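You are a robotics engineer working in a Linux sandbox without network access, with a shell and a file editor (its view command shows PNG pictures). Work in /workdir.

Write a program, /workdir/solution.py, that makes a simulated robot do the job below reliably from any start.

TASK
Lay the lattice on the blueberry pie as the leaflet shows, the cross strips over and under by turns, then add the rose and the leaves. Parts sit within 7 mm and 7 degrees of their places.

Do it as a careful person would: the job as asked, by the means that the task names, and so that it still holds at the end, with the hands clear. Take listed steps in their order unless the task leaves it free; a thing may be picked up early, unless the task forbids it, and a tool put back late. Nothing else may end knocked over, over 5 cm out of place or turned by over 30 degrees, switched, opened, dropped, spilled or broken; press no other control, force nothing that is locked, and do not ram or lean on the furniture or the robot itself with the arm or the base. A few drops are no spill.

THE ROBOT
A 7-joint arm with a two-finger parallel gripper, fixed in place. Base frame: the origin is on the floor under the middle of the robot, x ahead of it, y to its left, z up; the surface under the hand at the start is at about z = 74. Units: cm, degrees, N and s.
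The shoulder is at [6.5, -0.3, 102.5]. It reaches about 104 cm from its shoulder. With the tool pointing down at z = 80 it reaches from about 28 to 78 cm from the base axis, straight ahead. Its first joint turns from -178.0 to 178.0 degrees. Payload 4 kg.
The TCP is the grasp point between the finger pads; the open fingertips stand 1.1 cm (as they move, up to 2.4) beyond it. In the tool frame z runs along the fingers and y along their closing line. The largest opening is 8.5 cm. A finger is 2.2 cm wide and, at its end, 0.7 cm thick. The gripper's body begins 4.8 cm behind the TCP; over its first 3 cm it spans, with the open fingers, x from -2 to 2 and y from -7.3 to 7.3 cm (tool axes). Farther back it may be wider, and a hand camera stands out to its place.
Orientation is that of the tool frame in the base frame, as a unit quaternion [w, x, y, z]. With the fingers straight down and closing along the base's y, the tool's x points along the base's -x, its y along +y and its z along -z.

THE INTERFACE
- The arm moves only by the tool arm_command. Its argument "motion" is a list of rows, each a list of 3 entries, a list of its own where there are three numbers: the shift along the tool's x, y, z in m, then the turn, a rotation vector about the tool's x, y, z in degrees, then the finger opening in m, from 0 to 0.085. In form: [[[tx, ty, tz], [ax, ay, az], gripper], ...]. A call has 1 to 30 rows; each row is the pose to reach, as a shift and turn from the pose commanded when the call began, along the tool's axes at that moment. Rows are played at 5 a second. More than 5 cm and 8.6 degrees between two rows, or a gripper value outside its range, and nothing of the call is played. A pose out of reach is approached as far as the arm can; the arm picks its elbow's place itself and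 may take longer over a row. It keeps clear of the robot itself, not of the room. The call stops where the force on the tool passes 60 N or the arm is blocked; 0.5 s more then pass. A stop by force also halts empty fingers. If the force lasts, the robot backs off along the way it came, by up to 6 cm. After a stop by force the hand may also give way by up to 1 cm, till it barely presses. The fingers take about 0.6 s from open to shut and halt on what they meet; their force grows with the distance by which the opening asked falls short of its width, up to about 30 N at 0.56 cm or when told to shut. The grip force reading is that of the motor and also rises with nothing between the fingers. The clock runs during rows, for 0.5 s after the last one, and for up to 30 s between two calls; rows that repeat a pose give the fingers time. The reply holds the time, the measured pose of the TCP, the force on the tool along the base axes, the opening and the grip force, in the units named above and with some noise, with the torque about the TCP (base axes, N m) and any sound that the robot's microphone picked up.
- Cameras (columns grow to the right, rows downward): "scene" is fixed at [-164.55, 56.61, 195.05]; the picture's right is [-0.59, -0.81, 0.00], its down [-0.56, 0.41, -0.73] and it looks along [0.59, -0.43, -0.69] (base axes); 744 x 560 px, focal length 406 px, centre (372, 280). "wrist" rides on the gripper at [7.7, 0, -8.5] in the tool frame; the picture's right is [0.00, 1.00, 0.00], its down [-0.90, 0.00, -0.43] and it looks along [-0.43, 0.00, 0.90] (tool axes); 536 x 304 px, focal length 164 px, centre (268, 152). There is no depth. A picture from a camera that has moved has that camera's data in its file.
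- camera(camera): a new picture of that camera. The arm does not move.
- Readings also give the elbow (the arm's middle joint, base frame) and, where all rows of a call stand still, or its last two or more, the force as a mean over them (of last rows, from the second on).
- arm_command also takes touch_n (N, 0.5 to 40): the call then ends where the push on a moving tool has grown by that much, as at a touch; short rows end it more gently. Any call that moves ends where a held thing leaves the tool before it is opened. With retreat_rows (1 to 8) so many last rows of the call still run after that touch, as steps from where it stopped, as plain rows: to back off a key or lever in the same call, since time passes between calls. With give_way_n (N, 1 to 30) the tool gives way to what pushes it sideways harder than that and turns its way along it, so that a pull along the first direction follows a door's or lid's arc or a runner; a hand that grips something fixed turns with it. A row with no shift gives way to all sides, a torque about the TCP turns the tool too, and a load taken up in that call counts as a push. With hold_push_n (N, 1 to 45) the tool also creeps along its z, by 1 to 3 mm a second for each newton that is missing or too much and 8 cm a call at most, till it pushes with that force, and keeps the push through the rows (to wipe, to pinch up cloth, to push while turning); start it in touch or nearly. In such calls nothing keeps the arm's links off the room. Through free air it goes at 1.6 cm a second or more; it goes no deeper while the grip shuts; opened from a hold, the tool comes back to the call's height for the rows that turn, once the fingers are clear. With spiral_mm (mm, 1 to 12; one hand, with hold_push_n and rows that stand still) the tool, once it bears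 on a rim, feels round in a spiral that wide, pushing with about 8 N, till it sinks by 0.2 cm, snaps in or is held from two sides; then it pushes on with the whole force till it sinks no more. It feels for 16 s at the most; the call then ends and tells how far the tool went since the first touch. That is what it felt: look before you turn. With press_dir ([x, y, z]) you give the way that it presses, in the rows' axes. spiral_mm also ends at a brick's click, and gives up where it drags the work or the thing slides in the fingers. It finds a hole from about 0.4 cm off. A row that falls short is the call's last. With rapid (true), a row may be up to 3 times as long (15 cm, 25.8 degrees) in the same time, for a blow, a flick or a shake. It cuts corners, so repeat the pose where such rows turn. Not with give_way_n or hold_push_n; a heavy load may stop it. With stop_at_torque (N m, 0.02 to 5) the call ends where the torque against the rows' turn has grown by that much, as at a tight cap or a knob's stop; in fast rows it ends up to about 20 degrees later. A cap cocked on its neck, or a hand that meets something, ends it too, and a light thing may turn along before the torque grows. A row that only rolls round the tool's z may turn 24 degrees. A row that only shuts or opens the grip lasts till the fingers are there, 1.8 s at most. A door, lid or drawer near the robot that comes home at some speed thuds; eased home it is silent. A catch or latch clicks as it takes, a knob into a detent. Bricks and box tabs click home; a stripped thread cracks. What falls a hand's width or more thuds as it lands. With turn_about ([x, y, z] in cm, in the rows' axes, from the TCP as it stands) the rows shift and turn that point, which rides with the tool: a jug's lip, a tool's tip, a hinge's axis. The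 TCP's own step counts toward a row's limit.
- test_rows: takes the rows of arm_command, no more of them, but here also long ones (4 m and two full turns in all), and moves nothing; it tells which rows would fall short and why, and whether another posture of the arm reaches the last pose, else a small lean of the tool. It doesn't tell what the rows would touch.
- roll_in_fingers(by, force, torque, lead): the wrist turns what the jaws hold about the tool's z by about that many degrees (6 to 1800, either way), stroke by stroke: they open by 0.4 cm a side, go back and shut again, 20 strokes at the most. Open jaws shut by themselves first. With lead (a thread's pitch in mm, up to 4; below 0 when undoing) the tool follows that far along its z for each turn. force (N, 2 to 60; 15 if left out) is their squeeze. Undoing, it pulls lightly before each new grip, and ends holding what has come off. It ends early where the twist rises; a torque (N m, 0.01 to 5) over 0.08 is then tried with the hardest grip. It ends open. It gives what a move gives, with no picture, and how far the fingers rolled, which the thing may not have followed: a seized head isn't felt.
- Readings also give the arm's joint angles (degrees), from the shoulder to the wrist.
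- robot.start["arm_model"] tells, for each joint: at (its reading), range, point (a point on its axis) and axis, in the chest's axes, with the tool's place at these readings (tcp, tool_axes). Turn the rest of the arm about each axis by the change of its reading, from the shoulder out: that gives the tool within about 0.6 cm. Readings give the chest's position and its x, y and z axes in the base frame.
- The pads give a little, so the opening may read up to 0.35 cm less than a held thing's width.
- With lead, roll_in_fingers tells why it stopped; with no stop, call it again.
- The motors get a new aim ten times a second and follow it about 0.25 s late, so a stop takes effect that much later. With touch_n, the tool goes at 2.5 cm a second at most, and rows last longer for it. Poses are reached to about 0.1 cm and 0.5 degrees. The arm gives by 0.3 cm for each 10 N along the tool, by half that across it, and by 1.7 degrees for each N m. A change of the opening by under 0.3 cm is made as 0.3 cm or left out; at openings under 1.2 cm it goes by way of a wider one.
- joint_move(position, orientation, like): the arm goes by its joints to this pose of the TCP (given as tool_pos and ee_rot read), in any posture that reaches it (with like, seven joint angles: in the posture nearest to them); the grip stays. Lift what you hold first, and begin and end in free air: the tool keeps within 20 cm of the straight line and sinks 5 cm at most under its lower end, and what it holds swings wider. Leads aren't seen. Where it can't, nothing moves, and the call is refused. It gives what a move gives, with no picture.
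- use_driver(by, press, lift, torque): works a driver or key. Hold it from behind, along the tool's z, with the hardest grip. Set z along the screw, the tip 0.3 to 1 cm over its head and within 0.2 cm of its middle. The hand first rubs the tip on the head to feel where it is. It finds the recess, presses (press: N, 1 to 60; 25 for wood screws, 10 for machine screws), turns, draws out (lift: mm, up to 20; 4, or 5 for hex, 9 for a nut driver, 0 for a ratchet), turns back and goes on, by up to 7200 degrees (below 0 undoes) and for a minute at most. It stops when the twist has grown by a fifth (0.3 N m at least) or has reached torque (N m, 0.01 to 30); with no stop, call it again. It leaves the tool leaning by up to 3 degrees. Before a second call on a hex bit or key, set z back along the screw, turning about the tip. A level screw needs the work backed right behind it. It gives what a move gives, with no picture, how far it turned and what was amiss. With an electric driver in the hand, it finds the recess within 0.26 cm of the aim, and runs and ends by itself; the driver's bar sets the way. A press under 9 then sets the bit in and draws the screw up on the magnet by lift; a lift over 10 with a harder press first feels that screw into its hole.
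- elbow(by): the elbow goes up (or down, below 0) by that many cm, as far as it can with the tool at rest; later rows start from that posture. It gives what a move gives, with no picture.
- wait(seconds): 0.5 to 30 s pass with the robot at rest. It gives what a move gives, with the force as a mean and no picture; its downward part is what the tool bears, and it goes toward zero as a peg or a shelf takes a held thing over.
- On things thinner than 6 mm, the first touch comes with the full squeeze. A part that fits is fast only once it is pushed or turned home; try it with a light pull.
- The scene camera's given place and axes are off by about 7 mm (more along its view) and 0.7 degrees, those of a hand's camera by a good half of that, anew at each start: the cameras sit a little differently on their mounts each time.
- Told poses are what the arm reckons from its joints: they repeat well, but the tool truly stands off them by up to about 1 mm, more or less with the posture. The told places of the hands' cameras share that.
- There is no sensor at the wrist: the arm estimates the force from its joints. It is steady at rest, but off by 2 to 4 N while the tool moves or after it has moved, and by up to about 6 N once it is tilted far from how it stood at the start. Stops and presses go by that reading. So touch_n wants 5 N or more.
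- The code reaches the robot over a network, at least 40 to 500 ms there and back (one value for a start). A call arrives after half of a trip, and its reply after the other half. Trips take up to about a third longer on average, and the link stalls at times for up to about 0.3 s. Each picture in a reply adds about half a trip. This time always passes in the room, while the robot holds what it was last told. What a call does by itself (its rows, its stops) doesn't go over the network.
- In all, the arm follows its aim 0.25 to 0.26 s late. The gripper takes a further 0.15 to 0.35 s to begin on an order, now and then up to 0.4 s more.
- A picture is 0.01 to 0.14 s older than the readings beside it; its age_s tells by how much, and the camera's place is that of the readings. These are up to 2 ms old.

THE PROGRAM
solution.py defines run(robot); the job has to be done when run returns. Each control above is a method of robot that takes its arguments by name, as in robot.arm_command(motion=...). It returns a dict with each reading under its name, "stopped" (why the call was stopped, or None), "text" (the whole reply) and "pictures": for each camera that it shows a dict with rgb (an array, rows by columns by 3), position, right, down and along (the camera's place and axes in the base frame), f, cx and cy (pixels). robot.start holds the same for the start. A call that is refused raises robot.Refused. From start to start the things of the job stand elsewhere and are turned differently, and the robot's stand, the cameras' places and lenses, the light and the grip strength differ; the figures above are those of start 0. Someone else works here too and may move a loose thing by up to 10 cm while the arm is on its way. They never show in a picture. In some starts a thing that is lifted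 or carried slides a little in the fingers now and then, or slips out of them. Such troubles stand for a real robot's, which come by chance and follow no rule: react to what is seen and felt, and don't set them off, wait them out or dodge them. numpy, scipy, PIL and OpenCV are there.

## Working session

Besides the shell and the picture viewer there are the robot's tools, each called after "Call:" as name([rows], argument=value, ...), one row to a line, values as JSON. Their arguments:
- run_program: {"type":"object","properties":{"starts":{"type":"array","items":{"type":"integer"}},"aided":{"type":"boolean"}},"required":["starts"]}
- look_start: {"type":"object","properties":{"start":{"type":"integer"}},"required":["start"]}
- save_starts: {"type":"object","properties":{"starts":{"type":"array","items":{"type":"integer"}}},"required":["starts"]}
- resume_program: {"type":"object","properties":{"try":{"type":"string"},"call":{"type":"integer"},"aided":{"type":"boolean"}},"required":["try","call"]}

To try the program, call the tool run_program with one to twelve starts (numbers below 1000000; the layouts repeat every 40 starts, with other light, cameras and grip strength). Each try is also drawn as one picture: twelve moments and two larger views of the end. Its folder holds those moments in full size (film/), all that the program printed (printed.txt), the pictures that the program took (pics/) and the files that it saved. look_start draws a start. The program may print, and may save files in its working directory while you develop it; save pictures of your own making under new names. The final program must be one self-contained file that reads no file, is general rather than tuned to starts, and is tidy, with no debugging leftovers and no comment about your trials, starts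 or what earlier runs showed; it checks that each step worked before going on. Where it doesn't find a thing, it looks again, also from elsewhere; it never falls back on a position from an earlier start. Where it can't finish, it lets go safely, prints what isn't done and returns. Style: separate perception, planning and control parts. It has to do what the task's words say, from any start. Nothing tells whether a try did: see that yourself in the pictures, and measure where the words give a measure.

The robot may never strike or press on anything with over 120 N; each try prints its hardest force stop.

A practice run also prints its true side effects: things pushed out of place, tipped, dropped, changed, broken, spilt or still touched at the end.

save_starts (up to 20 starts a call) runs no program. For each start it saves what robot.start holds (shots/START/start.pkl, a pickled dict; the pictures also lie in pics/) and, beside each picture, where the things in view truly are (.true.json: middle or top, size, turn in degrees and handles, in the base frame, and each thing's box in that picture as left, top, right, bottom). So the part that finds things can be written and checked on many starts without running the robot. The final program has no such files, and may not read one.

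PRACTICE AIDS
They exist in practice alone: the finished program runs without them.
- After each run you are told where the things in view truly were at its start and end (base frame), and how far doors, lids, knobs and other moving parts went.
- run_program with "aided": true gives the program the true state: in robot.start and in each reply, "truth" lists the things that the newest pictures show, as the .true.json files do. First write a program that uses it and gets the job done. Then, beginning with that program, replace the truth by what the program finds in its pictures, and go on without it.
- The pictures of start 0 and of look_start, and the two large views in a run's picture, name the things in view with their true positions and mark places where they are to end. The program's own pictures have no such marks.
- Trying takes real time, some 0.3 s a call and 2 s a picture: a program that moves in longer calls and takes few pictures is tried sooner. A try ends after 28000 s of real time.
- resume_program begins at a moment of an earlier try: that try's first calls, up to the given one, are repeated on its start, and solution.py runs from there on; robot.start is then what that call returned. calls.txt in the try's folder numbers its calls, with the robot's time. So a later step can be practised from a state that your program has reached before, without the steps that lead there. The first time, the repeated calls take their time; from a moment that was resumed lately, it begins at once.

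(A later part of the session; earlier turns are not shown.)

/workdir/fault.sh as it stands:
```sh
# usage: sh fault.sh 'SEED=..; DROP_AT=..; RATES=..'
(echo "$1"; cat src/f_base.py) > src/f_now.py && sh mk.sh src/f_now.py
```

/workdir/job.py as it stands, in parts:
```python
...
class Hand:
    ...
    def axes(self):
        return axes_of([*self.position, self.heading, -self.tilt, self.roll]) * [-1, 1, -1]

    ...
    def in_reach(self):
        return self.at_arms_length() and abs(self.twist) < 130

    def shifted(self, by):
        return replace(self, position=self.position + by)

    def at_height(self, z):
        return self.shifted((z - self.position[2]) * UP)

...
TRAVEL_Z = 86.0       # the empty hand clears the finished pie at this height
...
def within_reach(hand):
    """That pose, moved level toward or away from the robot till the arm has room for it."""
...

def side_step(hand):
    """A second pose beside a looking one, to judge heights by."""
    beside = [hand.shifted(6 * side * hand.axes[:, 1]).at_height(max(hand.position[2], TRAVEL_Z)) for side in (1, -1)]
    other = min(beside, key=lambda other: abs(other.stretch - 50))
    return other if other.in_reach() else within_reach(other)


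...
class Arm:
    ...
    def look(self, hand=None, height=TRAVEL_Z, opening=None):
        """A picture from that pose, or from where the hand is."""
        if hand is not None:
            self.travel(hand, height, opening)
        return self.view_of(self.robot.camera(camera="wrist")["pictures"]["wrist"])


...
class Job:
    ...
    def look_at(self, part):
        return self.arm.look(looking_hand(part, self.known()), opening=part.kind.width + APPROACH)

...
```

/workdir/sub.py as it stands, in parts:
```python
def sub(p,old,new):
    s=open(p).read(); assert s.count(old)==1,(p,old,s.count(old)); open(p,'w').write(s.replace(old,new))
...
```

```bash
cd /workdir; cat src/e_job.py
```

```text
# ======================================================================================
# The job
# ======================================================================================

ATTEMPTS = 9  # moves of one part, corrections included
BUMPS = 3     # times that the fingers may land on something on their way down to one part


class Job:
    """Lays the parts one by one, and looks before and after each step."""

    def __init__(self, robot):
        self.robot, self.arm = robot, Arm(robot)
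        self.pie = None
        self.bench = None  # the pie's first pose; the leaflet stands behind it
        self.waiting = []  # parts seen on the racks and the counter
        self.done = []     # places that hold their part
        self.bumps = 0     # on the way down to the present part

    def laid(self):
        return [Thing(place.kind, place.pose(self.pie.pose)) for place in self.done]

    def known(self, but=None):
        return [self.pie] + self.laid() + [thing for thing in self.waiting if thing is not but]

    # ---- finding things

    def find_pie(self, view):
        """Rough pose of the pie, its y toward the robot; where this view doesn't show it, look all round."""
        bearings = [20, 60, 100, 60, 20, -20, -60]  # in short steps, which keep clear of the robot
        while (pose := spot_pie(view)) is None:
            if not bearings:
                raise Trouble("the pie is not to be seen")
            bearing = bearings.pop(0)
            view = self.arm.look(viewpoint(42 * direction(bearing), bearing + 180, 106, self.arm.hand.tilt), 106)
        return facing(pose, azimuth(pose) + 90)

    def survey(self):
        """Find the pie and the waiting parts, and calibrate the camera on them."""
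        arm = self.arm
        view = arm.view_of(self.robot.start["pictures"]["wrist"])
        balance_colours(arm.camera, view)
        pose = spot_pie(view)
        arm.unwind(Hand(arm.hand.position, azimuth(arm.hand.position) + 180) if pose is None
                   else overview(facing(pose, azimuth(pose) + 90)))
        for _ in range(5):
            view = arm.look()
            balance_colours(arm.camera, view)
            self.pie = Thing(PIE, self.find_pie(view))
            if distance(overview(self.pie.pose).position, view.tool_position) < 4:
                self.bench = self.pie.pose
                rack_views = [arm.look(hand) for hand in rack_viewpoints(self.bench)]
                views = [view] + [arm.look(hand) for hand in pie_viewpoints(self.bench)]
                self.waiting = self.take_stock([view], (LONG, SHORT))
                calibrate(arm.camera, views + rack_views, [self.pie] + self.waiting)
                if all(agreement(seen, self.pie) > 0.6 for seen in views):
                    self.waiting += self.take_stock(views + rack_views, (LEAF, ROSE))
                    return
                arm.camera.mount = np.zeros(6)
            arm.travel(overview(self.pie.pose))
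        raise Trouble("the pie cannot be measured")

    def spot(self, view, kinds, z, radius, least_seen):
        """Likely parts round the pie, leaving out the pastry printed on the leaflet."""
        things = spot_parts(view, kinds, z, self.pie.pose, radius, least_seen)
        spots = [to_local(self.bench, thing.pose[:3]) for thing in things]
        return [thing for thing, (x, y, _) in zip(things, spots) if y > -LEAFLET_BACK or abs(x) > LEAFLET_HALF_WIDTH]

    def take_stock(self, views, kinds):
        """The parts of these kinds that lie on the racks or, like the rose, on the counter.

        They are spotted in the first view, and all views have a say in what kind each one is."""
        views, stock = [view.without([self.pie]) for view in views], []
        for thing in self.spot(views[0], kinds, RAIL_Z + 0.5, 55, 0.75):
            x, y, _, yaw = thing.pose[:4]
            fits = [fit_pose(views, kind, flat_pose(x, y, (TABLE_Z if kind is ROSE else RAIL_Z) + kind.height, yaw),
                             level_spread(kind)) for kind in kinds]
            stock.append(max(fits, key=lambda fit: fit.support + 0.1 * (fit.kind is thing.kind)))
        return [fit for fit in stock if fit.support > 0.75 and distance(fit.pose, self.pie.pose) > CRUST_RADIUS]

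    def pie_stays(self, view, covering):
        """Whether the pie still stands where it did; if not, it is found anew."""
        old = self.pie.pose
        fit = fit_pose([view.without(self.laid() + covering)], PIE, old, level_spread(PIE))
        shift, turn = distance(fit.pose, old), abs(fit.pose[3] - old[3])
        if fit.support < 0.55 or shift > 0.8 or turn > 3:  # the crimps all look alike, so the handles must show
            view = self.arm.look(overview(old), height=95)
            fit = fit_pose([view], PIE, facing(self.find_pie(view), old[3]), level_spread(PIE))
        elif shift < 0.25 and turn < 1.0:
            return True
        self.pie.pose = fit.pose
        return False

    def look_at(self, part):
        return self.arm.look(looking_hand(part, self.known()), opening=part.kind.width + APPROACH)

    def locate(self, place, part, untouched):
        """The exact pose of a part for this place: where it is expected, near there, or else by a search."""
        if part is None:
            return self.search(place.kind, self.pie.pose)
        view = self.look_at(part)
        if distance(part.pose, self.pie.pose) < FILLING_RADIUS and not self.pie_stays(view, [part]):
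            part = Thing(part.kind, place.pose(self.pie.pose))
            view = self.look_at(part)
        fit = measure([view], part.kind, [part.pose], level_spread(part.kind), self.known())
        if fit.support > 0.7 and (place.is_met(fit.pose, self.pie.pose)
                                  or untouched and distance(fit.pose, part.pose) < 1.0):
            return fit
        found = self.examine(fit, view) if fit.support > 0.4 else None
        return found or self.search(part.kind, part.pose)

    def examine(self, guess, sighting):
        """Measure a part that may lie anyhow, from above and from one side; None if it is no such part."""
        kind = guess.kind
        for _ in range(3):
            views = [self.look_at(guess), self.arm.look(side_step(self.arm.hand))]
            fit = measure(views, kind, guesses_in_depth(sighting, guess), loose_spread(kind), self.known())
            if fit.support < 0.35:
                return None
            if distance(fit.pose, guess.pose) < 1.5 and abs(fit.pose[3] - guess.pose[3]) < 8:
                break
            guess, sighting = fit, views[0]
        fit.pose[5] *= abs(fit.pose[5]) > 8.5 and fit.support > 0.9  # any other roll is noise
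        return fit if fit.support > 0.65 and is_plausible(views[0], fit) else None

    def candidates(self, view, kind):
        """What might be a part of this kind, on the pie or round it, and is not accounted for."""
        rest = view.without([thing for thing in self.known() if thing.kind.colour == kind.colour])
        lattice = max([CRUST_Z] + [thing.pose[2] for thing in self.laid() if thing.kind.is_strip])
        around = self.spot(rest, (kind,), RAIL_Z + 0.5, 52, 0.4)
        return (self.spot(rest, (kind,), lattice + 0.3, 15, 0.25)
                + [thing for thing in around if distance(thing.pose, self.pie.pose) > CRUST_RADIUS])

    def search(self, kind, hint):
        """Look for a part that was moved or dropped, first among what is new, then among everything."""
        refuted = []
        for trust_stock in (True, False):
            self.waiting = [thing for thing in self.waiting if trust_stock or thing.kind.colour != kind.colour]
            for hand in lookouts(self.pie.pose, hint):
                view = self.arm.look(hand, opening=8.5)
                if distance(hand.position, self.pie.pose) < 5 and not self.pie_stays(view, []):
                    view = self.arm.look(hand)
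                self.waiting = [thing for thing in self.waiting if not is_gone(view, thing)]
                guesses = [guess for guess in self.candidates(view, kind) if grasps(guess, [])
                           and sum(distance(guess.pose, spot) < 2 for spot in refuted) < 2]
                for guess in sorted(guesses, key=lambda thing: distance(thing.pose, hint))[:3]:
                    if found := self.examine(guess, view):
                        return found
                    refuted.append(guess.pose)
        raise Trouble(f"no {kind.name} is to be found")

    def choose(self, place):
        """Take a part for this place out of the stock: the nearest strip, or the hardest leaf to reach."""
        target = place.pose(self.pie.pose)
        parts = sorted((part for part in self.waiting if part.kind is place.kind),
                       key=lambda part: -distance(part.pose, SHOULDER) if part.kind is LEAF
                       else distance(part.pose, target))
        free = (part for part in parts if plan_grasp(part, target, self.known(but=part)))
        part = next(itertools.chain(free, parts), None)
        self.waiting = [thing for thing in self.waiting if thing is not part]
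        return part

    # ---- moving things

    def put_in_place(self, place, part):
        """Move a part till a look shows it on its place."""
        self.bumps = 0
        for attempt in range(ATTEMPTS + 1):
            self.arm.keep_posture()
            part = self.locate(place, part, untouched=attempt == 0)
            if place.is_met(part.pose, self.pie.pose, slack=1.0 if attempt < 3 else 1.3):
                self.done.append(place)
                return
            if attempt < ATTEMPTS:
                part = self.advance(place, part, firmer=0.02 if attempt else 0.0)
        raise Trouble(f"the {place.name} will not stay on its place")

    def advance(self, place, part, firmer):
        """One move toward filling the place; gives the spot where the part should be looked for next."""
        target = place.pose(self.pie.pose)
        if grasp := plan_grasp(part, target, self.known()):
            return self.transfer(place, part, grasp, firmer)
        if not self.make_room(part, target):
            self.waiting.append(part)
            raise Trouble(f"the fingers cannot get at the {part.kind.name}")
        return part

    def make_room(self, part, target):
        """Shove a part that is hemmed in, or else a waiting strip that it lies against; tells whether one moved."""
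        view = self.arm.look()
        neighbours = [thing for thing in self.waiting if thing.kind.is_strip and distance(thing.pose, part.pose) < 12]
        for strip in neighbours:
            fit = measure([view], strip.kind, [strip.pose], level_spread(strip.kind), self.known(but=strip) + [part])
            strip.pose = fit.pose if fit.support > 0.7 else strip.pose
        for strip in [part] * part.kind.is_strip + neighbours:
            others = self.known(but=strip) + [part] * (strip is not part)
            if not plan_grasp(strip, target, others) and (shove := plan_shove(strip, target, others)):
                self.shove(strip, *shove)
                return True
        return False

    def straddle(self, grasp):
        """Bring the open fingers down on both sides of a part; tells whether they got deep enough."""
        arm = self.arm
        if abs(grasp.opening - arm.opening) > 0.1:
            arm.grip(grasp.opening)
        if arm.lower(grasp.hand):
            return True
        arm.rise(0.2)
        if grasp.depth - (arm.hand.position[2] - grasp.hand.position[2]) > 0.2:
            return True
        self.bumps += 1
        if self.bumps == BUMPS:
            raise Trouble("the fingers keep landing on something")
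        return False

    def shove(self, strip, hold, shift):
        """Slide a strip sideways between fingers that don't squeeze it."""
        arm = self.arm
        if self.straddle(hold):
            arm.grip(strip.kind.width + 0.08)
            before = arm.hand
            arm.move(before.shifted(shift), step=0.3, touch_n=6)
            arm.grip(hold.opening)
            strip.pose = strip.pose + np.r_[arm.hand.position - before.position, 0, 0, 0]

    def transfer(self, place, part, grasp, firmer):
        """Take the part and lay it on its place; where that can't be done, it is set down again."""
        arm = self.arm
        if not self.straddle(grasp):
            return part
        arm.grip(grasp.pinch - firmer)
        source = arm.hand
        try:
            return self.carry(place, part)
        except (Trouble, self.robot.Refused):
            arm.travel(source.shifted(CARRY * UP))
            arm.lower(source)
            raise
        finally:
            arm.grip(part.kind.width + RELEASE)

    def carry(self, place, part):
        """Bring the gripped part down onto its place, unless it is lost on the way."""
        arm, kind = self.arm, part.kind
        held = held_pose(kind, part.pose, arm.hand)
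        droop = kind.length / 2 * abs(np.sin(np.radians(part.pose[4])))
        height = max(self.laying_hand(place, held).position[2], arm.hand.position[2]) + CARRY + droop
        if distance(part.pose, place.pose(self.pie.pose)) > 4:
            held = self.check_hold(arm.look(arm.hand.at_height(height), height), kind, held)
            if held is None:
                return part
        for _ in range(4):
            hand = self.laying_hand(place, held)
            # Drawn back a little, a strip shows its end against the counter.
            view = arm.look(hand.shifted(CARRY * UP - 2.5 * kind.is_strip * direction(hand.heading)), height)
            if self.pie_stays(view, [Thing(kind, arm.hand.pose_in_world(held))]):
                break
        else:
            raise Trouble("the pie does not stand still")
        held = self.check_hold(view, kind, held)
        if held is not None:
            arm.lower(self.laying_hand(place, held))
        return Thing(kind, place.pose(self.pie.pose))

    def laying_hand(self, place, held):
        hand = laying_hand(place.kind, held, place.pose(self.pie.pose), self.known())
        if hand is None:
            raise Trouble(f"the place of the {place.name} is out of reach")
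        return hand

    def check_hold(self, view, kind, held):
        """The part's pose in the tool's axes, or None where the fingers are empty."""
        hand = self.arm.hand
        pose = find_in_hand(view, kind, hand.pose_in_world(held), self.known())
        return None if pose is None else hand.pose_in_hand(pose)

    # ---- the whole

    def review(self):
        """Look the pie over once more; places whose part is no longer right are taken off the done list."""
        views = [self.arm.look(hand, opening=8.5) for hand in pie_viewpoints(self.pie.pose)]
        if not self.pie_stays(views[-1], []):
            views = [self.arm.look(hand) for hand in pie_viewpoints(self.pie.pose)]
        laid, wrong = self.laid(), []
        for place, part in zip(self.done, laid):
            others = [thing for thing in [self.pie] + laid
                      if thing is not part and (part.kind.is_strip or thing.kind.colour == "glaze")]
            spread = level_spread(part.kind) * [not part.kind.is_strip, 1, 1, 1, 1, 1]
            fit = fit_pose([view.without(others) for view in views], part.kind, part.pose, spread)
            if fit.support < 0.5 or not place.is_met(fit.pose, self.pie.pose, slack=1.6):
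                wrong.append(place)
        self.done = [place for place in self.done if place not in wrong]
        return wrong

    def decorate(self, place, part):
        """A decoration that fails doesn't hold up the others."""
        try:
            self.put_in_place(place, part)
        except Trouble as trouble:
            print(f"Leaving out a {place.name}: {trouble}.")

    def work(self, places):
        self.survey()
        for place in places:
            step = self.put_in_place if place.kind.is_strip else self.decorate
            step(place, self.choose(place))
        for place in self.review():
            if not place.kind.is_strip:
                self.decorate(place, Thing(place.kind, place.pose(self.pie.pose)))

    def withdraw(self):
        self.arm.move(self.arm.hand.at_height(max(self.arm.hand.position[2], 98)))


def run(robot):
    job, places = Job(robot), leaflet_places()
    try:
        job.work(places)
    except (Trouble, robot.Refused) as trouble:
        print(f"Stopped: {trouble}.")
    job.withdraw()
    missing = [f"{place.name} at ({place.x:.1f}, {place.y:.1f})" for place in places if place not in job.done]
    print("Not done: " + ", ".join(missing) if missing else "The lattice, the rose and the leaves are in place.")
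```

```bash
cd /workdir; cat src/b_perc.py
```

```text
# ======================================================================================
# Perception
# ======================================================================================

@dataclass
class Camera:
    """What is learnt about the wrist camera: the error of its mount and its colour cast."""
    mount: np.ndarray = field(default_factory=lambda: np.zeros(6))  # shift and turn, in its own axes
    gains: np.ndarray = field(default_factory=lambda: np.ones(3))


class View:
    """One wrist picture, with the pose of the hand that took it."""

    def __init__(self, picture, camera, tool_position, tool_axes, opening):
        self.camera, self.tool_position, self.tool_axes, self.opening = camera, tool_position, tool_axes, opening
        self.rgb = np.asarray(picture["rgb"], np.float32)
        self.told_position = np.array(picture["position"], float)
        self.told_axes = np.array([picture["right"], picture["down"], picture["along"]], float).T
        self.focal, self.centre = picture["f"], np.array([picture["cx"], picture["cy"]]) - 0.5
        self.refresh()

    def refresh(self):
        """Work out the colour channels and the hand's mask with what is now known of the camera."""
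        r, g, b = np.moveaxis(self.rgb * self.camera.gains.astype(np.float32), -1, 0)
        self.channels = {"dough": r - 0.8 * b, "glaze": r - 1.25 * b, "teal": (g + b) / 2 - r,
                         "warmth": 200 * (r - b) / (r + b + 30), "yellow": (g - b) / np.maximum(r - b, 5),
                         "light": (r + g + b) / 3}
        self.clear = np.pad(np.ones(np.subtract(r.shape, 4), np.float32), 2)
        for wider in (0.1, 0.5):
            self._blank((hand_boxes(self.opening + wider) + [0, 0, 0.1]) @ self.tool_axes.T + self.tool_position)

    def _blank(self, blocks):
        for block in blocks:
            pixels = np.round(np.clip(self.project(block), -9999, 9999)).astype(np.int32)
            cv2.fillConvexPoly(self.clear, cv2.convexHull(pixels), 0)

    def without(self, things):
        """This view with known things blanked out, so that they cannot be taken for the one sought."""
        view = copy.copy(self)
        view.clear = self.clear.copy()
        view._blank([block for thing in things for block in thing.blocks(0.2)])
        return view

    def frame(self, mount=None):
        mount = self.camera.mount if mount is None else mount
        return (self.told_position + self.told_axes @ mount[:3],
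                self.told_axes @ Rotation.from_rotvec(mount[3:], degrees=True).as_matrix())

    def project(self, points, mount=None):
        position, axes = self.frame(mount)
        local = (points - position) @ axes
        return self.centre + self.focal * local[..., :2] / np.maximum(local[..., 2:], 0.5)

    def sample(self, image, pixels):
        flat = np.clip(pixels, -9, 9999).astype(np.float32).reshape(len(pixels), -1, 2)
        return cv2.remap(image, flat, None, cv2.INTER_LINEAR).reshape(pixels.shape[:-1])


class Plan:
    """A square patch of a level plane, onto which pictures are laid flat."""

    def __init__(self, centre, z, half_size, cell):
        self.cell = cell
        steps = np.arange(-int(half_size / cell), int(half_size / cell) + 1) * cell
        x, y = np.meshgrid(centre[0] + steps, centre[1] + steps)
        self.points = np.stack([x, y, np.full_like(x, z)], axis=-1)

    def lay(self, view, image):
        """The image on this plane, and where it is seen."""
        pixels = view.project(self.points)
        return view.sample(image, pixels), view.sample(view.clear, pixels) > 0.99


@dataclass
class Edges:
    """Where a view shows the edge points of a thing."""
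    view: View
    points: np.ndarray   # in the thing's axes
    pixels: np.ndarray
    normals: np.ndarray  # in the picture
    scale: np.ndarray    # pixels per cm across the edge
    in_sight: int        # how many points could be looked for

    def misfit(self, pose, mount=None):
        """Distance in cm of each edge from where that pose would put it."""
        offsets = self.view.project(to_world(pose, self.points), mount) - self.pixels
        return np.sum(offsets * self.normals, axis=1) / self.scale

    @property
    def noise(self):
        return np.hypot(0.06, 0.4 / self.scale)

    def agreeing(self, pose):
        return np.sum(np.abs(self.misfit(pose)) < 2.2 * self.noise)


LEAST_STEP = 14.0  # the weakest fall of colour that counts as an edge


def trace_edges(view, kind, pose, reach):
    """Search across each rim, up to reach either way, for the fall of its colour."""
    eye, axes = to_local(pose, view.frame()[0]), axes_of(pose)
    steps = np.arange(-int(reach * 32) - 8, int(reach * 32) + 9) * 0.5
    found, in_sight = [], 0
    for rim in kind.rims:
        points, sight = rim.points.copy(), eye - rim.points
        wall = np.sum(sight * rim.normals, axis=1) / np.abs(sight[:, 2]) * rim.wall
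        if rim.wall_shows:
            points[wall > 0, 2] -= rim.wall
        world, outward = to_world(pose, points), rim.normals @ axes.T
        pixels = view.project(world)
        tangents = view.project(world + 0.05 * np.cross(axes[:, 2], outward)) - pixels
        tangents /= np.linalg.norm(tangents, axis=1, keepdims=True) + 1e-9
        normals = tangents[:, ::-1] * [1, -1]
        scale = np.sum((view.project(world + 0.05 * outward) - pixels) * normals, axis=1) / 0.05
        normals, scale = normals * np.sign(scale)[:, None], np.maximum(np.abs(scale), 1e-3)
        line = pixels[:, None] + steps[:, None] * normals[:, None]
        profile = sum(view.sample(view.channels[rim.colour], line + k * tangents[:, None]) for k in (-1, 0, 1)) / 3
        fall = -gaussian_filter1d(profile, 2.0, axis=1, order=1, mode="nearest") * 6
        clear = gaussian_filter1d(view.sample(view.clear, line), 1.2, axis=1, mode="nearest") > 0.98
        usable = clear[:, len(steps) // 2] & (scale > 1.5) & (rim.wall_shows | (wall * scale < 1.0))
        span = np.maximum(reach * scale, 1.5)[:, None]
        peak = (fall > np.roll(fall, 1, axis=1)) & (fall >= np.roll(fall, -1, axis=1))
        merit = fall * (peak & clear & (np.abs(steps) <= span)) * (1 - 0.4 * (steps / span) ** 2)
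        best, rows = np.clip(np.argmax(merit, axis=1), 1, len(steps) - 2), np.arange(len(points))
        before, top, after = (fall[rows, best + k] for k in (-1, 0, 1))
        offset = steps[best] + 0.25 * (before - after) / np.minimum(before - 2 * top + after, -1e-6)
        keep = usable & (merit[rows, best] > 0) & (top > LEAST_STEP)
        found.append([column[keep] for column in (points, pixels + offset[:, None] * normals, normals, scale)])
        in_sight += usable.sum()
    return Edges(view, *(np.concatenate(column) for column in zip(*found)), in_sight)


def solve(residuals, start, spread, prior, softness, rounds):
    """Robust least squares; each unknown is held to its prior within its spread (0: fixed)."""
    values = np.array(start, float)
    free = np.flatnonzero(spread)
    stiffness = 1 / np.asarray(spread, float)[free] ** 2
    for _ in range(rounds):
        now = residuals(values)
        slopes = np.stack([(residuals(values + 1e-3 * np.eye(len(values))[i]) - now) / 1e-3 for i in free], axis=1)
        weighted = slopes.T / (1 + (now / softness) ** 2) ** 2
        normal = weighted @ slopes + np.diag(stiffness)
        values[free] -= np.linalg.solve(normal, weighted @ now + stiffness * (values - prior)[free])
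    return values


@dataclass(eq=False)
class Fit(Thing):
    agreeing: int  # edge points that bear the pose out
    in_sight: int  # edge points that could be looked for

    @property
    def support(self):
        return self.agreeing / max(self.in_sight, 12)


def level_spread(kind):
    """How far a thing that lies level at a known height may be from the guess, in its own axes."""
    return np.array([3.0, 3.0, 0, 0 if kind.is_round else 15.0, 0, 0])


def loose_spread(kind):
    """The same for a part that may lie at any height and slope."""
    return level_spread(kind) + ([0, 0, 2.0, 0, 0, 0] if kind.is_round else [0, 0, 2.0, 0, 8.0, 12.0])


def fit_pose(views, kind, guess, spread):
    """Bring the outline of a thing onto its edges in the views, beginning at a guess."""
    along, across = direction(guess[3]), direction(guess[3] + 90)

    def changed(by):
        return guess + np.r_[by[0] * along + by[1] * across + by[2] * UP, by[3:]]

    change = np.zeros(6)
    for reach in (0.9, 0.5, 0.3):
        edges = [trace_edges(view, kind, changed(change), reach) for view in views]
        change = solve(lambda by: np.concatenate([e.misfit(changed(by)) / e.noise for e in edges]),
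                       change, spread, np.zeros(6), softness=1.5 + 7 * reach, rounds=5)
    pose = changed(change)
    return Fit(kind, pose, sum(e.agreeing(pose) for e in edges), sum(e.in_sight for e in edges))


def agreement(view, thing):
    """The share of a thing's outline that the view shows where its pose puts it."""
    edges = trace_edges(view, thing.kind, thing.pose, 0.3)
    return edges.agreeing(thing.pose) / max(edges.in_sight, 1)


def is_gone(view, thing):
    """Whether the view has a thing's spot well in sight and shows that it has left."""
    fit = fit_pose([view], thing.kind, thing.pose, level_spread(thing.kind))
    well_seen = fit.in_sight > 0.6 * sum(len(rim.points) for rim in thing.kind.rims)
    return well_seen and (fit.support < 0.4 or distance(fit.pose, thing.pose) > 1.0)


def guesses_in_depth(view, thing):
    """Poses at other heights and slopes that would look much the same in that view."""
    eye = view.frame()[0]
    sight = (thing.pose[:3] - eye) / (thing.pose[2] - eye[2])
    return [np.r_[thing.pose[:3] + rise * sight, thing.pose[3], pitch, 0]
            for rise in (0, -0.9, 0.9, -1.8, 1.8) for pitch in ((0, -11, 11) if thing.kind.is_strip else (0,))]


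def end_overrun(view, kind, pose, end):
    """How far a strip's end (+1 or -1) lies beyond where the pose puts it; NaN where it isn't seen.

    Even on other dough the end shows, as the first sharp change of brightness on the way outward."""
    steps = np.arange(-4.5, 3.5, 0.04)
    lanes = np.broadcast_arrays(end * (kind.length / 2 + steps[:, None]), np.linspace(-0.8, 0.8, 11), 0.0)
    pixels = view.project(to_world(pose, np.stack(lanes, axis=-1)))
    light = np.log(view.sample(view.channels["light"], pixels) + 10).mean(axis=1)
    slope = np.abs(gaussian_filter1d(light, 2.0, order=1, mode="nearest")) / 0.04
    seen = np.logical_and.accumulate(view.sample(view.clear, pixels).min(axis=1) > 0.99)
    peaks = np.flatnonzero((slope[:-3] > 0.38) & (slope[:-3] >= np.max([slope[1:-2], slope[2:-1]], axis=0)) & seen[3:])
    return steps[peaks[0]] if len(peaks) and peaks[0] > 5 else np.nan


def midrib_turn(view, pose):
    """The turn that brings a leaf's pose onto its dark midrib; 0 where that is too faint."""
    turns, along, across = np.arange(-12, 12.1, 0.5), np.linspace(-1.55, 1.55, 32), np.arange(-0.45, 0.46, 0.03)
    lines = (along[:, None] * direction_grid(turns)[:, None, None]
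             + across[:, None, None] * direction_grid(turns + 90)[:, None, None])
    pixels = view.project(to_world(pose, np.pad(lines, [(0, 0)] * 3 + [(0, 1)])))
    light = view.sample(view.channels["light"], pixels).mean(axis=-1)
    darkness = (light[:, :-12] + light[:, 12:] - 2 * light[:, 6:-6]).max(axis=1)
    return turns[np.argmax(gaussian_filter1d(darkness, 2))] if darkness.max() > 12 else 0.0


def best_fit(views, kind, guesses, spread):
    return max((fit_pose(views, kind, guess, spread) for guess in guesses), key=lambda fit: fit.agreeing * fit.support)


def measure(views, kind, guesses, spread, others):
    """The best fit of a part among other things, sharpened by its ends or its midrib in the first view."""
    masked = [view.without([thing for thing in others if thing.kind.colour == kind.colour]) for view in views]
    fit = best_fit(masked, kind, guesses, spread)
    if kind is LEAF:
        fit.pose[3] += midrib_turn(views[0], fit.pose)
    elif kind.is_strip:
        if spread[0] and fit.support < 0.95:  # the sides alone also fit a strip that lies far along itself
            other = best_fit(masked, kind, [slid(fit.pose, by) for by in (-10, -7, -4, 4, 7, 10)], spread)
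            fit = other if other.support > fit.support + 0.04 and other.agreeing > 0.95 * fit.agreeing else fit
        side = np.sign(to_local(fit.pose, views[0].frame()[0])[0])
        near, far = (end_overrun(views[0], kind, fit.pose, end) for end in (side, -side))
        if abs(near + far) > 4.5:  # a strip of the other length
            return Fit(kind, fit.pose, 0, fit.in_sight)
        shift = (near - far) / 2 if abs(near + far) < 0.5 else -far if np.isnan(near) else near
        fit.pose = slid(fit.pose, side * np.nan_to_num(shift))
        if abs(shift) > 0.3:
            fit = fit_pose(masked, kind, fit.pose, spread * [0, 1, 1, 1, 1, 1])
    return fit


def find_in_hand(view, kind, expected, others):
    """Pose of a part that may have slid or sagged between the pads, or None where it is gone."""
    # A strip's slide shows only at its ends. The small spreads take up what is left of the camera's error.
    sliding = np.array([0, 0.03, 0, 0.15, 0, 0] if kind.is_strip else [1.5, 0.03, 0, 0, 0, 0])
    slides = (0,) if kind.is_strip else (0, -0.8, 0.8, -1.5, 1.5)
    level = measure([view], kind, [slid(expected, by) for by in slides], sliding, others)
    pitches = (0, -8, 8, -16, 16) if kind.is_strip and level.support < 0.6 else (0,)
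    start = level.pose if level.support > 0.3 else expected
    sagged = measure([view], kind, [start + [0, 0, 0, 0, pitch, 0] for pitch in pitches],
                     sliding + [0, 0, 0.5, 0, 4.0 * kind.is_strip, 0], others)
    if sagged.support < 0.55 or abs(sagged.pose[2] - expected[2]) > 1.2:
        return None
    if level.support < 0.6:
        return sagged.pose
    return level.pose if distance(level.pose, expected) > 0.3 or abs(level.pose[3] - expected[3]) > 2.5 else expected


def calibrate(camera, views, things):
    """Find the error of the camera's mount, and the things' poses, that make the views agree."""
    values = np.concatenate([camera.mount] + [thing.pose for thing in things])
    spread = np.concatenate([[0.5, 0.5, 0.8, 0.5, 0.5, 0.5]] + [level_spread(thing.kind) for thing in things])
    prior = np.r_[np.zeros(6), values[6:]]
    slots = [slice(6 + 6 * i, 12 + 6 * i) for i in range(len(things))]
    for reach in (1.0, 0.7, 0.45, 0.3):
        edges = [(slot, trace_edges(view, thing.kind, values[slot], reach))
                 for slot, thing in zip(slots, things) for view in views]
        values = solve(lambda v: np.concatenate([e.misfit(v[slot], v[:6]) / e.noise for slot, e in edges]),
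                       values, spread, prior, softness=1.5 + 7 * reach, rounds=3)
        camera.mount = values[:6]
        for view in views:
            view.refresh()
    for slot, thing in zip(slots, things):
        thing.pose = values[slot]


def balance_colours(camera, view):
    """Set the gains so that the grey counter, most of the picture's lighter half, comes out neutral."""
    pixels = view.rgb[view.clear > 0]
    light = pixels.mean(axis=1)
    usable = (light > np.percentile(light, 45)) & (pixels.max(axis=1) < 250)
    if usable.sum() > 500:
        tints, light = pixels[usable] / light[usable, None], light[usable]
        grey = np.ptp(tints / np.median(tints, axis=0), axis=1) < 0.2
        camera.gains = np.clip(135 / np.median(light[grey]), 0.75, 1.5) / np.median(tints[grey], axis=0)
    view.refresh()


def masked_mean(image, seen, kernel):
    """Mean of the seen cells under the kernel at each place, and the share of it that is seen."""
    kernel = kernel.astype(np.float32) / kernel.sum()
    share = cv2.filter2D(seen.astype(np.float32), -1, kernel, borderType=cv2.BORDER_CONSTANT)
    total = cv2.filter2D(np.float32(image * seen), -1, kernel, borderType=cv2.BORDER_CONSTANT)
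    return total / np.maximum(share, 1e-3), share


def spot_pie(view):
    """Rough pose of the pie: a ring of dough round a dark filling, its yaw from the teal handles."""
    plan = Plan(view.tool_position, CRUST_Z, 60, 0.4)
    dough, seen = plan.lay(view, np.clip(view.channels["dough"], 0, 70))
    radius = np.hypot(*np.mgrid[-40:41, -40:41]) * plan.cell
    crust, crust_seen = masked_mean(dough, seen, (radius > FILLING_RADIUS) & (radius < CRUST_RADIUS))
    around, _ = masked_mean(dough, seen, (radius > CRUST_RADIUS + 0.3) & (radius < CRUST_RADIUS + 2))
    filling, _ = masked_mean(dough, seen, radius < FILLING_RADIUS - 0.5)
    score = (crust - 0.65 * around - 0.35 * filling) * np.minimum(crust_seen / 0.5, 1)
    best = np.unravel_index(np.argmax(score), score.shape)
    if score[best] < 20:
        return None
    centre = plan.points[best]
    angles = np.arange(360)
    ring = np.linspace(13.7, 15.2, 6)[:, None, None] * direction_grid(angles) + centre[:2]
    pixels = view.project(np.dstack([ring, np.full(ring.shape[:2], HANDLE_Z)]))
    teal = np.clip(view.sample(view.channels["teal"], pixels) - 8, 0, 25) * view.sample(view.clear, pixels)
    teal = gaussian_filter1d(teal.mean(axis=0).reshape(2, 180).sum(axis=0), 8, mode="wrap")
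    return flat_pose(*centre, float(np.argmax(teal)))


def likeness(view, colour):
    """For each pixel, from 0 to 1, how much it looks like pale dough or like glazed pastry."""
    warmth, yellow = (cv2.GaussianBlur(view.channels[name], (0, 0), 0.7) for name in ("warmth", "yellow"))
    glazed = np.clip((warmth - 33) / 12, 0, 1)
    pale = np.clip((view.channels["dough"] - 30) / 14, 0, 1) * np.clip((warmth - 1) / 6, 0, 1) * (1 - glazed)
    return (glazed if colour == "glaze" else pale) * np.clip((yellow - 0.3) / 0.15, 0, 1)


def is_plausible(view, thing):
    """Whether a thing has the colour of its kind and lies at a height where a part can rest."""
    kind = thing.kind
    face = np.linspace([-0.3 * kind.length, 0.2 * kind.width, 0], [0.3 * kind.length, -0.2 * kind.width, 0], 20)
    pixels = view.project(to_world(thing.pose, face))
    like, seen = view.sample(likeness(view, kind.colour), pixels), view.sample(view.clear, pixels)
    return TABLE_Z < thing.pose[2] < CRUST_Z + 4.5 and np.sum(like * seen) > 0.4 * np.sum(seen)


def stencils(kind, yaw, cell):
    """Masks of a thing's face and of the margins beside it and beyond its ends."""
    size = int((kind.length / 2 + 2.0) / cell)
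    grid = np.stack(np.mgrid[-size:size + 1, -size:size + 1][::-1], axis=-1) * cell
    along, across = grid @ direction_grid(yaw), grid @ direction_grid(yaw + 90)
    if kind.is_strip:
        beyond, beside = np.abs(along) - kind.length / 2, np.abs(across) - kind.width / 2
        end = (beyond > 0.3) & (beyond < 1.8) & (beside < -0.3)
        sides = (beyond < 0) & (beside > 0.4) & (beside < 1.2)
        return (beyond < 0) & (beside < -0.1), [sides, end & (along > 0), end & (along < 0)], [0.5, 0.25, 0.25]
    radius = np.hypot(along / kind.length, across / kind.width) * 2
    return radius < 0.92, [(radius > 1.05) & (radius < 1.6)], [1.2]


def spot_parts(view, kinds, z, centre, radius, least_seen):
    """Things of these kinds, all of one colour, whose tops lie near height z; the likeliest first."""
    plan = Plan(centre, z, radius + kinds[0].length / 2 + 2, 0.3 if kinds[0].is_strip else 0.2)
    image, seen = plan.lay(view, likeness(view, kinds[0].colour))
    shapes = [(kind, yaw) for kind in kinds
              for yaw in np.arange(0, 180, 3 if kind.is_strip else 180 if kind.is_round else 15)]
    best, which = np.zeros(image.shape, np.float32), np.zeros(image.shape, int)
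    for number, (kind, yaw) in enumerate(shapes):
        face, margins, weights = stencils(kind, yaw, plan.cell)
        score, share = masked_mean(image, seen, face)
        score = score - sum(w * masked_mean(image, seen, m)[0] for m, w in zip(margins, weights))
        score *= np.minimum(share / least_seen, 1) * (0.9 + 0.1 * share)
        which[score > best] = number
        best = np.maximum(best, score)
    best[np.linalg.norm(plan.points[..., :2] - centre[:2], axis=-1) > radius] = 0
    found = []
    while best.max() > 0.5 and len(found) < 20:
        index = np.unravel_index(np.argmax(best), best.shape)
        kind, yaw = shapes[which[index]]
        found.append(Thing(kind, flat_pose(*plan.points[index], yaw)))
        local = np.abs(to_local(found[-1].pose, plan.points))
        best[(local[..., 0] < kind.length * 0.7) & (local[..., 1] < kind.width)] = 0
    return found
```

```bash
cd /workdir; cat lv.py; cat src/z_dev.py; cat src/d_ctl.py
```

```text
import pickle,numpy as np,cv2
from perc import *
from util import save,tile
def load_run(d):
    L=pickle.load(open(f'runs/{d}/log.pkl','rb')); cam=Camera(L['mount'],L['gains'])
    L['V']=lambda i: View(L['views'][i]['picture'],cam,L['views'][i]['pos'],L['views'][i]['axes'],L['views'][i]['opening'])
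    return L
def flat(v,centre,z,half,cell,yaw=0):
    s=np.arange(-half,half,cell); a,b=np.meshgrid(s,-s)
    P=np.array([*centre[:2],z])+a[...,None]*direction(yaw)+b[...,None]*direction(yaw+90)
    q=v.project(P).astype(np.float32)
    return np.clip(cv2.remap(v.rgb*v.camera.gains.astype(np.float32),q[...,0],q[...,1],cv2.INTER_CUBIC),0,255).astype(np.uint8)


# ---- practice harness ----
import pickle, time, traceback, contextlib, sys
_LOG = dict(truth=None, views=[], events=[], n=0, t=0, notes=[])
def _true(kind, pose):
    T = [t for t in _LOG['truth'] or [] if kind.name.split()[0] in t['name'] and 'leaflet' not in t['name']]
    if not T: return None, None
    t = min(T, key=lambda t: np.linalg.norm(np.array(t['centre']) - pose[:3]))
    c = np.array(t['centre']); c[2] = sum(t['foot_top_z']) / 2 + kind.height / 2
    return np.r_[to_local(pose, c), 0 if kind.is_round else wrap(t['yaw'] - pose[3], 180)], t
def _err(kind, pose):
    e, t = _true(kind, pose)
    return 'true ?' if e is None else 'true %.2f %.2f %.2f %.1f t%d' % (*e, t['tilt'])
def _p(pose): return '[' + ' '.join('%.2f' % x for x in pose) + ']'
class _Spy:
    def __init__(s, r): s.r = r; s.start = r.start; s.Refused = r.Refused
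    def __getattr__(s, name):
        def call(**kw):
            r = getattr(s.r, name)(**kw); _LOG['n'] += 1
            if 'truth' in r: _LOG['truth'] = r['truth']
            if r.get('stopped'): print('   STOP call', _LOG['n'], r['stopped'][:90], r.get('tool_pos')); _LOG['notes'].append('stop')
            extra = [k for k in r if 'sound' in k or 'heard' in k]
            if extra: print('   SOUND', [r[k] for k in extra])
            if 'joint angles' in r: _LOG.setdefault('joints', []).append(r['joint angles']); _LOG['t'] = r['time_s']; _LOG['f'] = r['grasp_force']
            return r
        return call
def _wrap(owner, name, after):
    inner = getattr(owner, name)
    def outer(*a, **k):
        r = inner(*a, **k); after(r, *a, **k); return r
    setattr(owner, name, outer)
def _before(owner, name, before):
    inner = getattr(owner, name)
    def outer(*a, **k):
        before(*a, **k); return inner(*a, **k)
    setattr(owner, name, outer)
def _on_view(v, arm, picture):
    v.index = len(_LOG['views'])
    _LOG['views'].append(dict(picture=picture, pos=v.tool_position, axes=v.tool_axes, opening=v.opening, truth=_LOG['truth'], call=_LOG['n']))
    _LOG['camera'] = arm.camera
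_wrap(Arm, 'view_of', _on_view)
def _on_read(arm, reply, trust):
    if trust < 1:
        w, x, y, z = reply['ee_rot']
        d = (np.linalg.norm(reply['tool_pos'] - arm._aim), np.degrees((Rotation.from_quat([x, y, z, w]) * arm._turn.inv()).magnitude()))
        _LOG.setdefault('dev', []).append(d)
        if d[0] > .5 or d[1] > 1.5: print('   SHORT %.2f %.2f' % d); _LOG['notes'].append('short')
_before(Arm, '_read', _on_read)
_before(Arm, 'unwind', lambda a, h: _LOG['n'] and (print('   UNWIND', a.joints), _LOG['notes'].append('unwind')))
_measure = measure
def measure(views, kind, guesses, spread, others):
    f = _measure(views, kind, guesses, spread, others)
    if sys._getframe(1).f_code.co_name != 'find_in_hand':
        print('   %s #%s %s sup %.2f/%d %s' % (sys._getframe(1).f_code.co_name, ','.join(str(v.index) for v in views), _p(f.pose), f.support, f.in_sight, _err(kind, f.pose)))
        _LOG['events'].append((sys._getframe(1).f_code.co_name, [v.index for v in views], kind.name, f.pose, guesses, [(o.kind.name, o.pose) for o in others]))
    return f
_find_in_hand = find_in_hand
def find_in_hand(view, kind, expected, others):
    p = _find_in_hand(view, kind, expected, others)
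    print('   hand #%d %s | exp %s f%.1f' % (view.index, 'LOST' if p is None else 'same' if p is expected else 'SLID ' + _p(p - expected), _err(kind, expected), _LOG['f']))
    if p is not expected: _LOG['notes'].append('%s@%d' % ('lost' if p is None else 'slid', view.index))
    _LOG['events'].append(('hand', [view.index], kind.name, p, [expected], [(o.kind.name, o.pose) for o in others]))
    return p
_before(Job, 'put_in_place', lambda j, place, part: print('==', place.name, place.kind.name, round(place.x, 1), round(place.y, 1), 'call', _LOG['n'], 't', _LOG['t']))
def _placed(r, j, place, part):
    print('   DONE', _err(place.kind, place.pose(j.pie.pose)))
_wrap(Job, 'put_in_place', _placed)
_before(Job, 'search', lambda j, kind, hint: (print('   SEARCH', _p(hint)), _LOG['notes'].append('search@%d' % len(_LOG['views']))))
_before(Job, 'examine', lambda j, g, v: (print('   EXAMINE', _p(g.pose)), _LOG['notes'].append('exam@%d' % len(_LOG['views']))))
_wrap(Job, 'pie_stays', lambda r, j, v, c: r or (print('   PIE MOVED', _p(j.pie.pose)), _LOG['notes'].append('pie@%d' % v.index)))
_wrap(Job, 'review', lambda r, j: print('review', [(p.name, p.x, p.y) for p in r]))
_wrap(Job, 'spot', lambda r, j, v, kinds, z, *a: print('   spot #%d z%.1f' % (v.index, z), [(t.kind.name[:2], *t.pose[[0, 1, 3]].round().astype(int).tolist()) for t in r][:10]))
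def _surveyed(r, j):
    print('mount', _p(j.arm.camera.mount), 'pie', _p(j.pie.pose), 'stock', ''.join(t.kind.name[:2] for t in j.waiting), 'views', len(_LOG['views'])); _LOG['job'] = j; _LOG['pie'] = j.pie.pose
_wrap(Job, 'survey', _surveyed)
_plan_grasp = plan_grasp
def plan_grasp(part, target, obstacles):
    g = _plan_grasp(part, target, obstacles)
    if g and sys._getframe(1).f_code.co_name == 'advance':
        print('   grasp tilt %.0f twist %.0f stretch %.1f depth %.2f open %.1f pinch %.2f' % (g.hand.tilt, g.hand.twist, g.hand.stretch, g.depth, g.opening, g.pinch))
    return g
_before(Job, 'shove', lambda j, s, h, by: (print('   SHOVE', _p(by), 'at', _p(to_local(s.pose, h.hand.position)), 'open %.2f depth %.2f' % (h.opening, h.depth), 'from', _p(to_local(j.pie.pose, s.pose[:3]))), _LOG['notes'].append('shove')))
#FAULTS
_run = run
def run(robot):
    t0 = time.process_time()
    with open('log.txt', 'w') as f, contextlib.redirect_stdout(f):
        try:
            _run(_Spy(robot))
        except Exception:
            print(traceback.format_exc())
    print(open('log.txt').read().strip().split('\n')[-1][:200])
    j = _LOG.pop('job', None)
    print(' '.join(_LOG['notes'])[:300], '| cpu', round(time.process_time() - t0), 'pics', len(_LOG['views']))
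    if j: _LOG['pie'] = j.pie.pose
    cam = _LOG.pop('camera'); _LOG['mount'], _LOG['gains'] = cam.mount, cam.gains
    pickle.dump(_LOG, open('log.pkl', 'wb'))
# ======================================================================================
# Control
# ======================================================================================

class Trouble(Exception):
    """The job cannot go on."""


class Arm:
    """Moves the hand through absolute poses and takes pictures."""

    def __init__(self, robot):
        self.robot, self.camera, self.opening = robot, Camera(), 8.5
        self._aim, self._turn = np.zeros(3), Rotation.identity()
        self._read(robot.start, trust=1.0)

    def _read(self, reply, trust):
        """Take in a reply; tells whether the hand is where it was sent.

        Rows count from the commanded pose. That is drawn toward the readings by the share given as trust, and
        all the way where the hand fell short."""
        w, x, y, z = reply["ee_rot"]
        position, rotation = np.array(reply["tool_pos"], float), Rotation.from_quat([x, y, z, w])
        self.hand = Hand.with_axes(position, rotation.as_matrix())
        self.width, self.joints = reply["gripper_width"], reply["joint angles"]
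        shift, turn = position - self._aim, (rotation * self._turn.inv()).as_rotvec(degrees=True)
        there = not reply.get("stopped") and np.linalg.norm(shift) < 0.5 and np.linalg.norm(turn) < 1.5
        share = trust if there else 1.0
        self._aim, self._turn = self._aim + share * shift, Rotation.from_rotvec(share * turn, degrees=True) * self._turn
        return there

    def unwind(self, hand):
        """Go to a pose in free air with the elbow up and the wrist in the middle of its range."""
        x, y, z, w = Rotation.from_matrix(hand.axes).as_quat()
        self._read(self.robot.joint_move(position=hand.position.tolist(), orientation=[w, x, y, z],
                                         like=[azimuth(hand.position), 25, 0, 90, 0, 65, hand.twist]), trust=1.0)

    def keep_posture(self):
        """Where the elbow or the forearm has swung far round, set it back in the free air near the robot."""
        if max(abs(self.joints[2]), abs(self.joints[4])) > 80:
            bearing = azimuth(self.hand.position)
            free = Hand(SHOULDER + 32 * direction(bearing) + 5 * UP, bearing + 180)
            self.move(self.hand.at_height(98), replace(self.hand, position=free.position))
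            self.unwind(free)

    def move(self, *goals, opening=None, step=4.0, **options):
        """Pass through the goals in straight lines; tells whether the last one was reached."""
        self.opening = self.opening if opening is None else opening
        path, here = [], self.hand
        for goal in goals:
            turn = goal.twist - here.twist + wrap(azimuth(goal.position) - azimuth(here.position))
            shift, turns = goal.position - here.position, np.array([turn, goal.tilt - here.tilt, goal.roll - here.roll])
            count = int(max(np.linalg.norm(shift) / step, np.abs(turns).sum() / 7.0) + 0.97)
            path += [Hand(here.position + k * shift, *([here.heading, here.tilt, here.roll] + k * turns))
                     for k in np.arange(1, count + 1) / max(count, 1)]
            here = goal
        path.append(here)
        return all(self._play(path[first:first + 22], options) for first in range(0, len(path), 22))

    def _play(self, path, options):
        back = self._turn.inv()
        rows = [[(back.apply(hand.position - self._aim) / 100).tolist(),
                 (back * Rotation.from_matrix(hand.axes)).as_rotvec(degrees=True).tolist(),
                 self.opening / 100] for hand in path]
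        reply = self.robot.arm_command(motion=rows, **options)
        self._aim, self._turn = path[-1].position, Rotation.from_matrix(path[-1].axes)
        return self._read(reply, trust=0.3)

    def travel(self, goal, height=TRAVEL_Z, opening=None):
        """Go to the goal, keeping the TCP at that height or above while it moves sideways."""
        for turning_apart in (False, True):
            up = self.hand.at_height(max(height, self.hand.position[2]))
            over = goal.at_height(max(height, goal.position[2]))
            inner, outer = sorted((up, over), key=lambda hand: distance(hand.position, SHOULDER))
            turn = [replace(outer, position=inner.position)] * turning_apart
            if self.move(up, *turn, over, goal, opening=opening):
                return
        raise Trouble("the arm is held up on its way")

    def lower(self, goal):
        """Line up over the goal and come down slowly; tells whether it got there without a touch."""
        near = goal.at_height(min(goal.position[2] + 1.5, self.hand.position[2]))
        return self.move(goal.at_height(self.hand.position[2]), near, step=3.0) and self.move(goal, step=0.5, touch_n=7)

    def rise(self, by):
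        self.move(self.hand.shifted(by * UP))

    def grip(self, opening):
        self.opening = opening
        self._read(self.robot.arm_command(motion=[[[0, 0, 0], [0, 0, 0], opening / 100]]), trust=0.0)

    def view_of(self, picture):
        return View(picture, self.camera, self.hand.position, self.hand.axes, self.width)

    def look(self, hand=None, height=TRAVEL_Z, opening=None):
        """A picture from that pose, or from where the hand is."""
        if hand is not None:
            self.travel(hand, height, opening)
        return self.view_of(self.robot.camera(camera="wrist")["pictures"]["wrist"])
```

```bash
cd /workdir; cat sub.py; python3 - <<'P'
from sub import *
sub(C,'''def side_step(hand):
    """A second pose beside a looking one, to judge heights by."""
    beside = [hand.shifted(6 * side * hand.axes[:, 1]).at_height(max(hand.position[2], TRAVEL_Z)) for side in (1, -1)]
    other = min(beside, key=lambda other: abs(other.stretch - 50))
    return other if other.in_reach() else within_reach(other)
''','''def side_steps(hand):
    """Poses on both sides of a looking one; each shows how high a part's far edge lies."""
    beside = [hand.shifted(6 * side * hand.axes[:, 1]).at_height(max(hand.position[2], TRAVEL_Z)) for side in (1, -1)]
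    return [other if other.in_reach() else within_reach(other) for other in beside]
''')
sub(E,'''from above and from one side;''','''from above and from both sides;''')
sub(E,'''            views = [self.look_at(guess), self.arm.look(side_step(self.arm.hand))]
''','''            views = [self.look_at(guess)] + [self.arm.look(hand) for hand in side_steps(self.arm.hand)]
''')
P
head -1 src/f_now.py
sh fault.sh "$(head -1 src/f_now.py)"; grep -n "side_step" job.py; grep -h "examine #" runs/0[12]*/log.txt runs/03*/log.txt | awk '{print}' | grep -v "sup 0\.[0-6]" | sed -E 's/.*\[([^]]*)\] sup ([0-9.]+)\/([0-9]+) true (.*)/\1 \2 \3 \4/' | awk '$8>60{printf "%s/%s/%s ", $5,$6,$NF} END{print ""}' | fold -w 200 | tail -12
```

```text
def sub(p,old,new):
    s=open(p).read(); assert s.count(old)==1,(p,old,s.count(old)); open(p,'w').write(s.replace(old,new))
def between(p,a,b,new):
    s=open(p).read(); i=s.index(a); j=s.index(b,i); open(p,'w').write(s[:i]+new+s[j:])
A,B,C,D,E,Z=['src/%s.py'%n for n in 'a_head b_perc c_plan d_ctl e_job z_dev'.split()]
SEED=77; DROP_AT=(0.1,0.95); RATES=dict(strip=dict(slide=.2,miss=.15,moved=.15,pie=.25),deco=dict(slide=.2,miss=.2,moved=.15,pie=.2))
835:def side_steps(hand):
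1079:            views = [self.look_at(guess)] + [self.arm.look(hand) for hand in side_steps(self.arm.hand)]
.55/6.95/t0 1.78/10.38/t3 2.88/0.74/t3 0.75/-3.82/t1 0.64/-3.28/t0 -5.73/0.08/t0 -6.38/6.51/t0 -1.72/5.76/t180 -0.87/-2.08/t180 0.59/2.17/t0 0.27/-4.21/t0 0.98/-4.72/t0 0.06/4.65/t0 8.11/-5.70/t13 8.5
1/-9.04/t13 -4.55/6.03/t9 -24.67/-9.68/t25 -24.60/-0.37/t25 0.00/-0.32/t0 0.00/0.00/t15 -3.18/3.14/t0 7.31/11.70/t14 -1.45/0.79/t0 0.84/2.28/t0 14.14/13.74/t25 14.51/3.91/t25 0.00/0.00/t0 1.50/-0.96/t
0 0.14/0.29/t0 0.23/-6.36/t0 -20.55/11.64/t26 27.05/0.92/t29 26.69/0.54/t29 26.21/-7.05/t29 26.81/-13.43/t35 0.13/0.23/t0 0.41/2.25/t0 0.00/0.00/t0 -11.56/6.40/t8 3.20/4.34/t0 -4.08/5.07/t0 -3.93/6.14
/t0 0.72/17.79/t152 0.47/3.06/t0 0.00/0.00/t0 9.96/18.42/t17 1.19/-10.07/t27 3.34/20.35/t25 0.98/-5.57/t0 0.91/3.54/t0 1.20/3.47/t0 0.00/0.00/t0 -6.62/-3.00/t0 6.58/-0.54/t0 7.34/-1.85/t0 4.36/-6.71/t
0 0.98/6.15/t0 0.85/3.88/t0 0.53/4.52/t0 0.26/-2.52/t0 0.87/-0.66/t0 0.44/0.30/t0 0.03/4.16/t0 -0.69/4.09/t0 -4.46/5.25/t0 -0.48/-2.42/t0 0.43/-5.14/t0 0.22/1.80/t0 0.00/0.00/t0 -2.33/0.30/t0 3.95/1.9
9/t0 -0.37/3.20/t0 0.60/-2.75/t0 0.48/-4.22/t0 0.34/12.31/t0 0.59/-5.19/t0 -0.61/1.30/t0 -0.27/-4.90/t0 0.79/5.96/t0 -0.19/-1.99/t0 -0.29/3.86/t0 5.84/-1.96/t0 0.47/-3.26/t0 0.85/2.59/t0 0.00/0.00/t0 
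0.00/0.00/t0 -6.79/-0.42/t0 6.21/-0.33/t0 5.99/0.25/t0 4.63/-7.04/t0 4.16/-0.62/t0 1.01/6.13/t0 0.78/3.26/t0 0.20/6.43/t0 -0.19/8.05/t0 0.04/-2.58/t0 0.43/4.19/t0 -0.55/5.72/t0 -3.69/4.25/t0 6.13/-1.0
7/t0 -0.42/2.88/t0 0.13/-2.25/t0 0.42/6.70/t0 0.22/-6.41/t0 -0.59/5.37/t0 -3.09/4.63/t0 3.82/-1.86/t0 1.85/3.47/t0 -0.29/4.94/t0 0.17/5.24/t0 0.20/5.73/t0 0.22/5.13/t0 0.12/6.02/t0 0.29/4.24/t0 -0.72/
4.14/t0 -0.13/5.18/t0 -7.50/-1.42/t0 -2.77/-1.30/t0 0.63/-3.24/t0 0.53/-0.93/t0 -0.92/-4.94/t0 0.33/4.45/t0 6.36/1.95/t0 6.23/1.32/t0 -0.42/-1.52/t0 0.13/4.71/t0 0.23/4.68/t0 -0.66/-0.82/t0 -0.06/4.78
/t0 0.03/-1.67/t0 -0.19/-3.45/t0 -0.26/-2.22/t0 0.24/0.46/t0 0.48/3.16/t0 0.23/1.96/t0 0.00/0.00/t0 4.17/5.81/t0 -5.51/1.68/t0 -5.29/1.99/t0 6.86/2.67/t0 4.95/-7.31/t0 -0.50/-12.10/t0 1.05/10.10/t0 0.
17/19.28/t0 0.41/3.20/t0 1.13/4.04/t0 0.62/-4.22/t0 0.61/-3.70/t0 -0.74/-5.34/t0 -7.29/-0.88/t0 -2.87/7.87/t0 0.75/12.08/t0 0.65/2.66/t0 1.35/-48.91/t0 -0.51/-4.08/t0 -0.24/-5.80/t0 0.55/1.39/t0 0.46/
6.48/t0 -0.57/-3.26/t0 0.00/0.00/t0 3.36/-1.82/t0 
```

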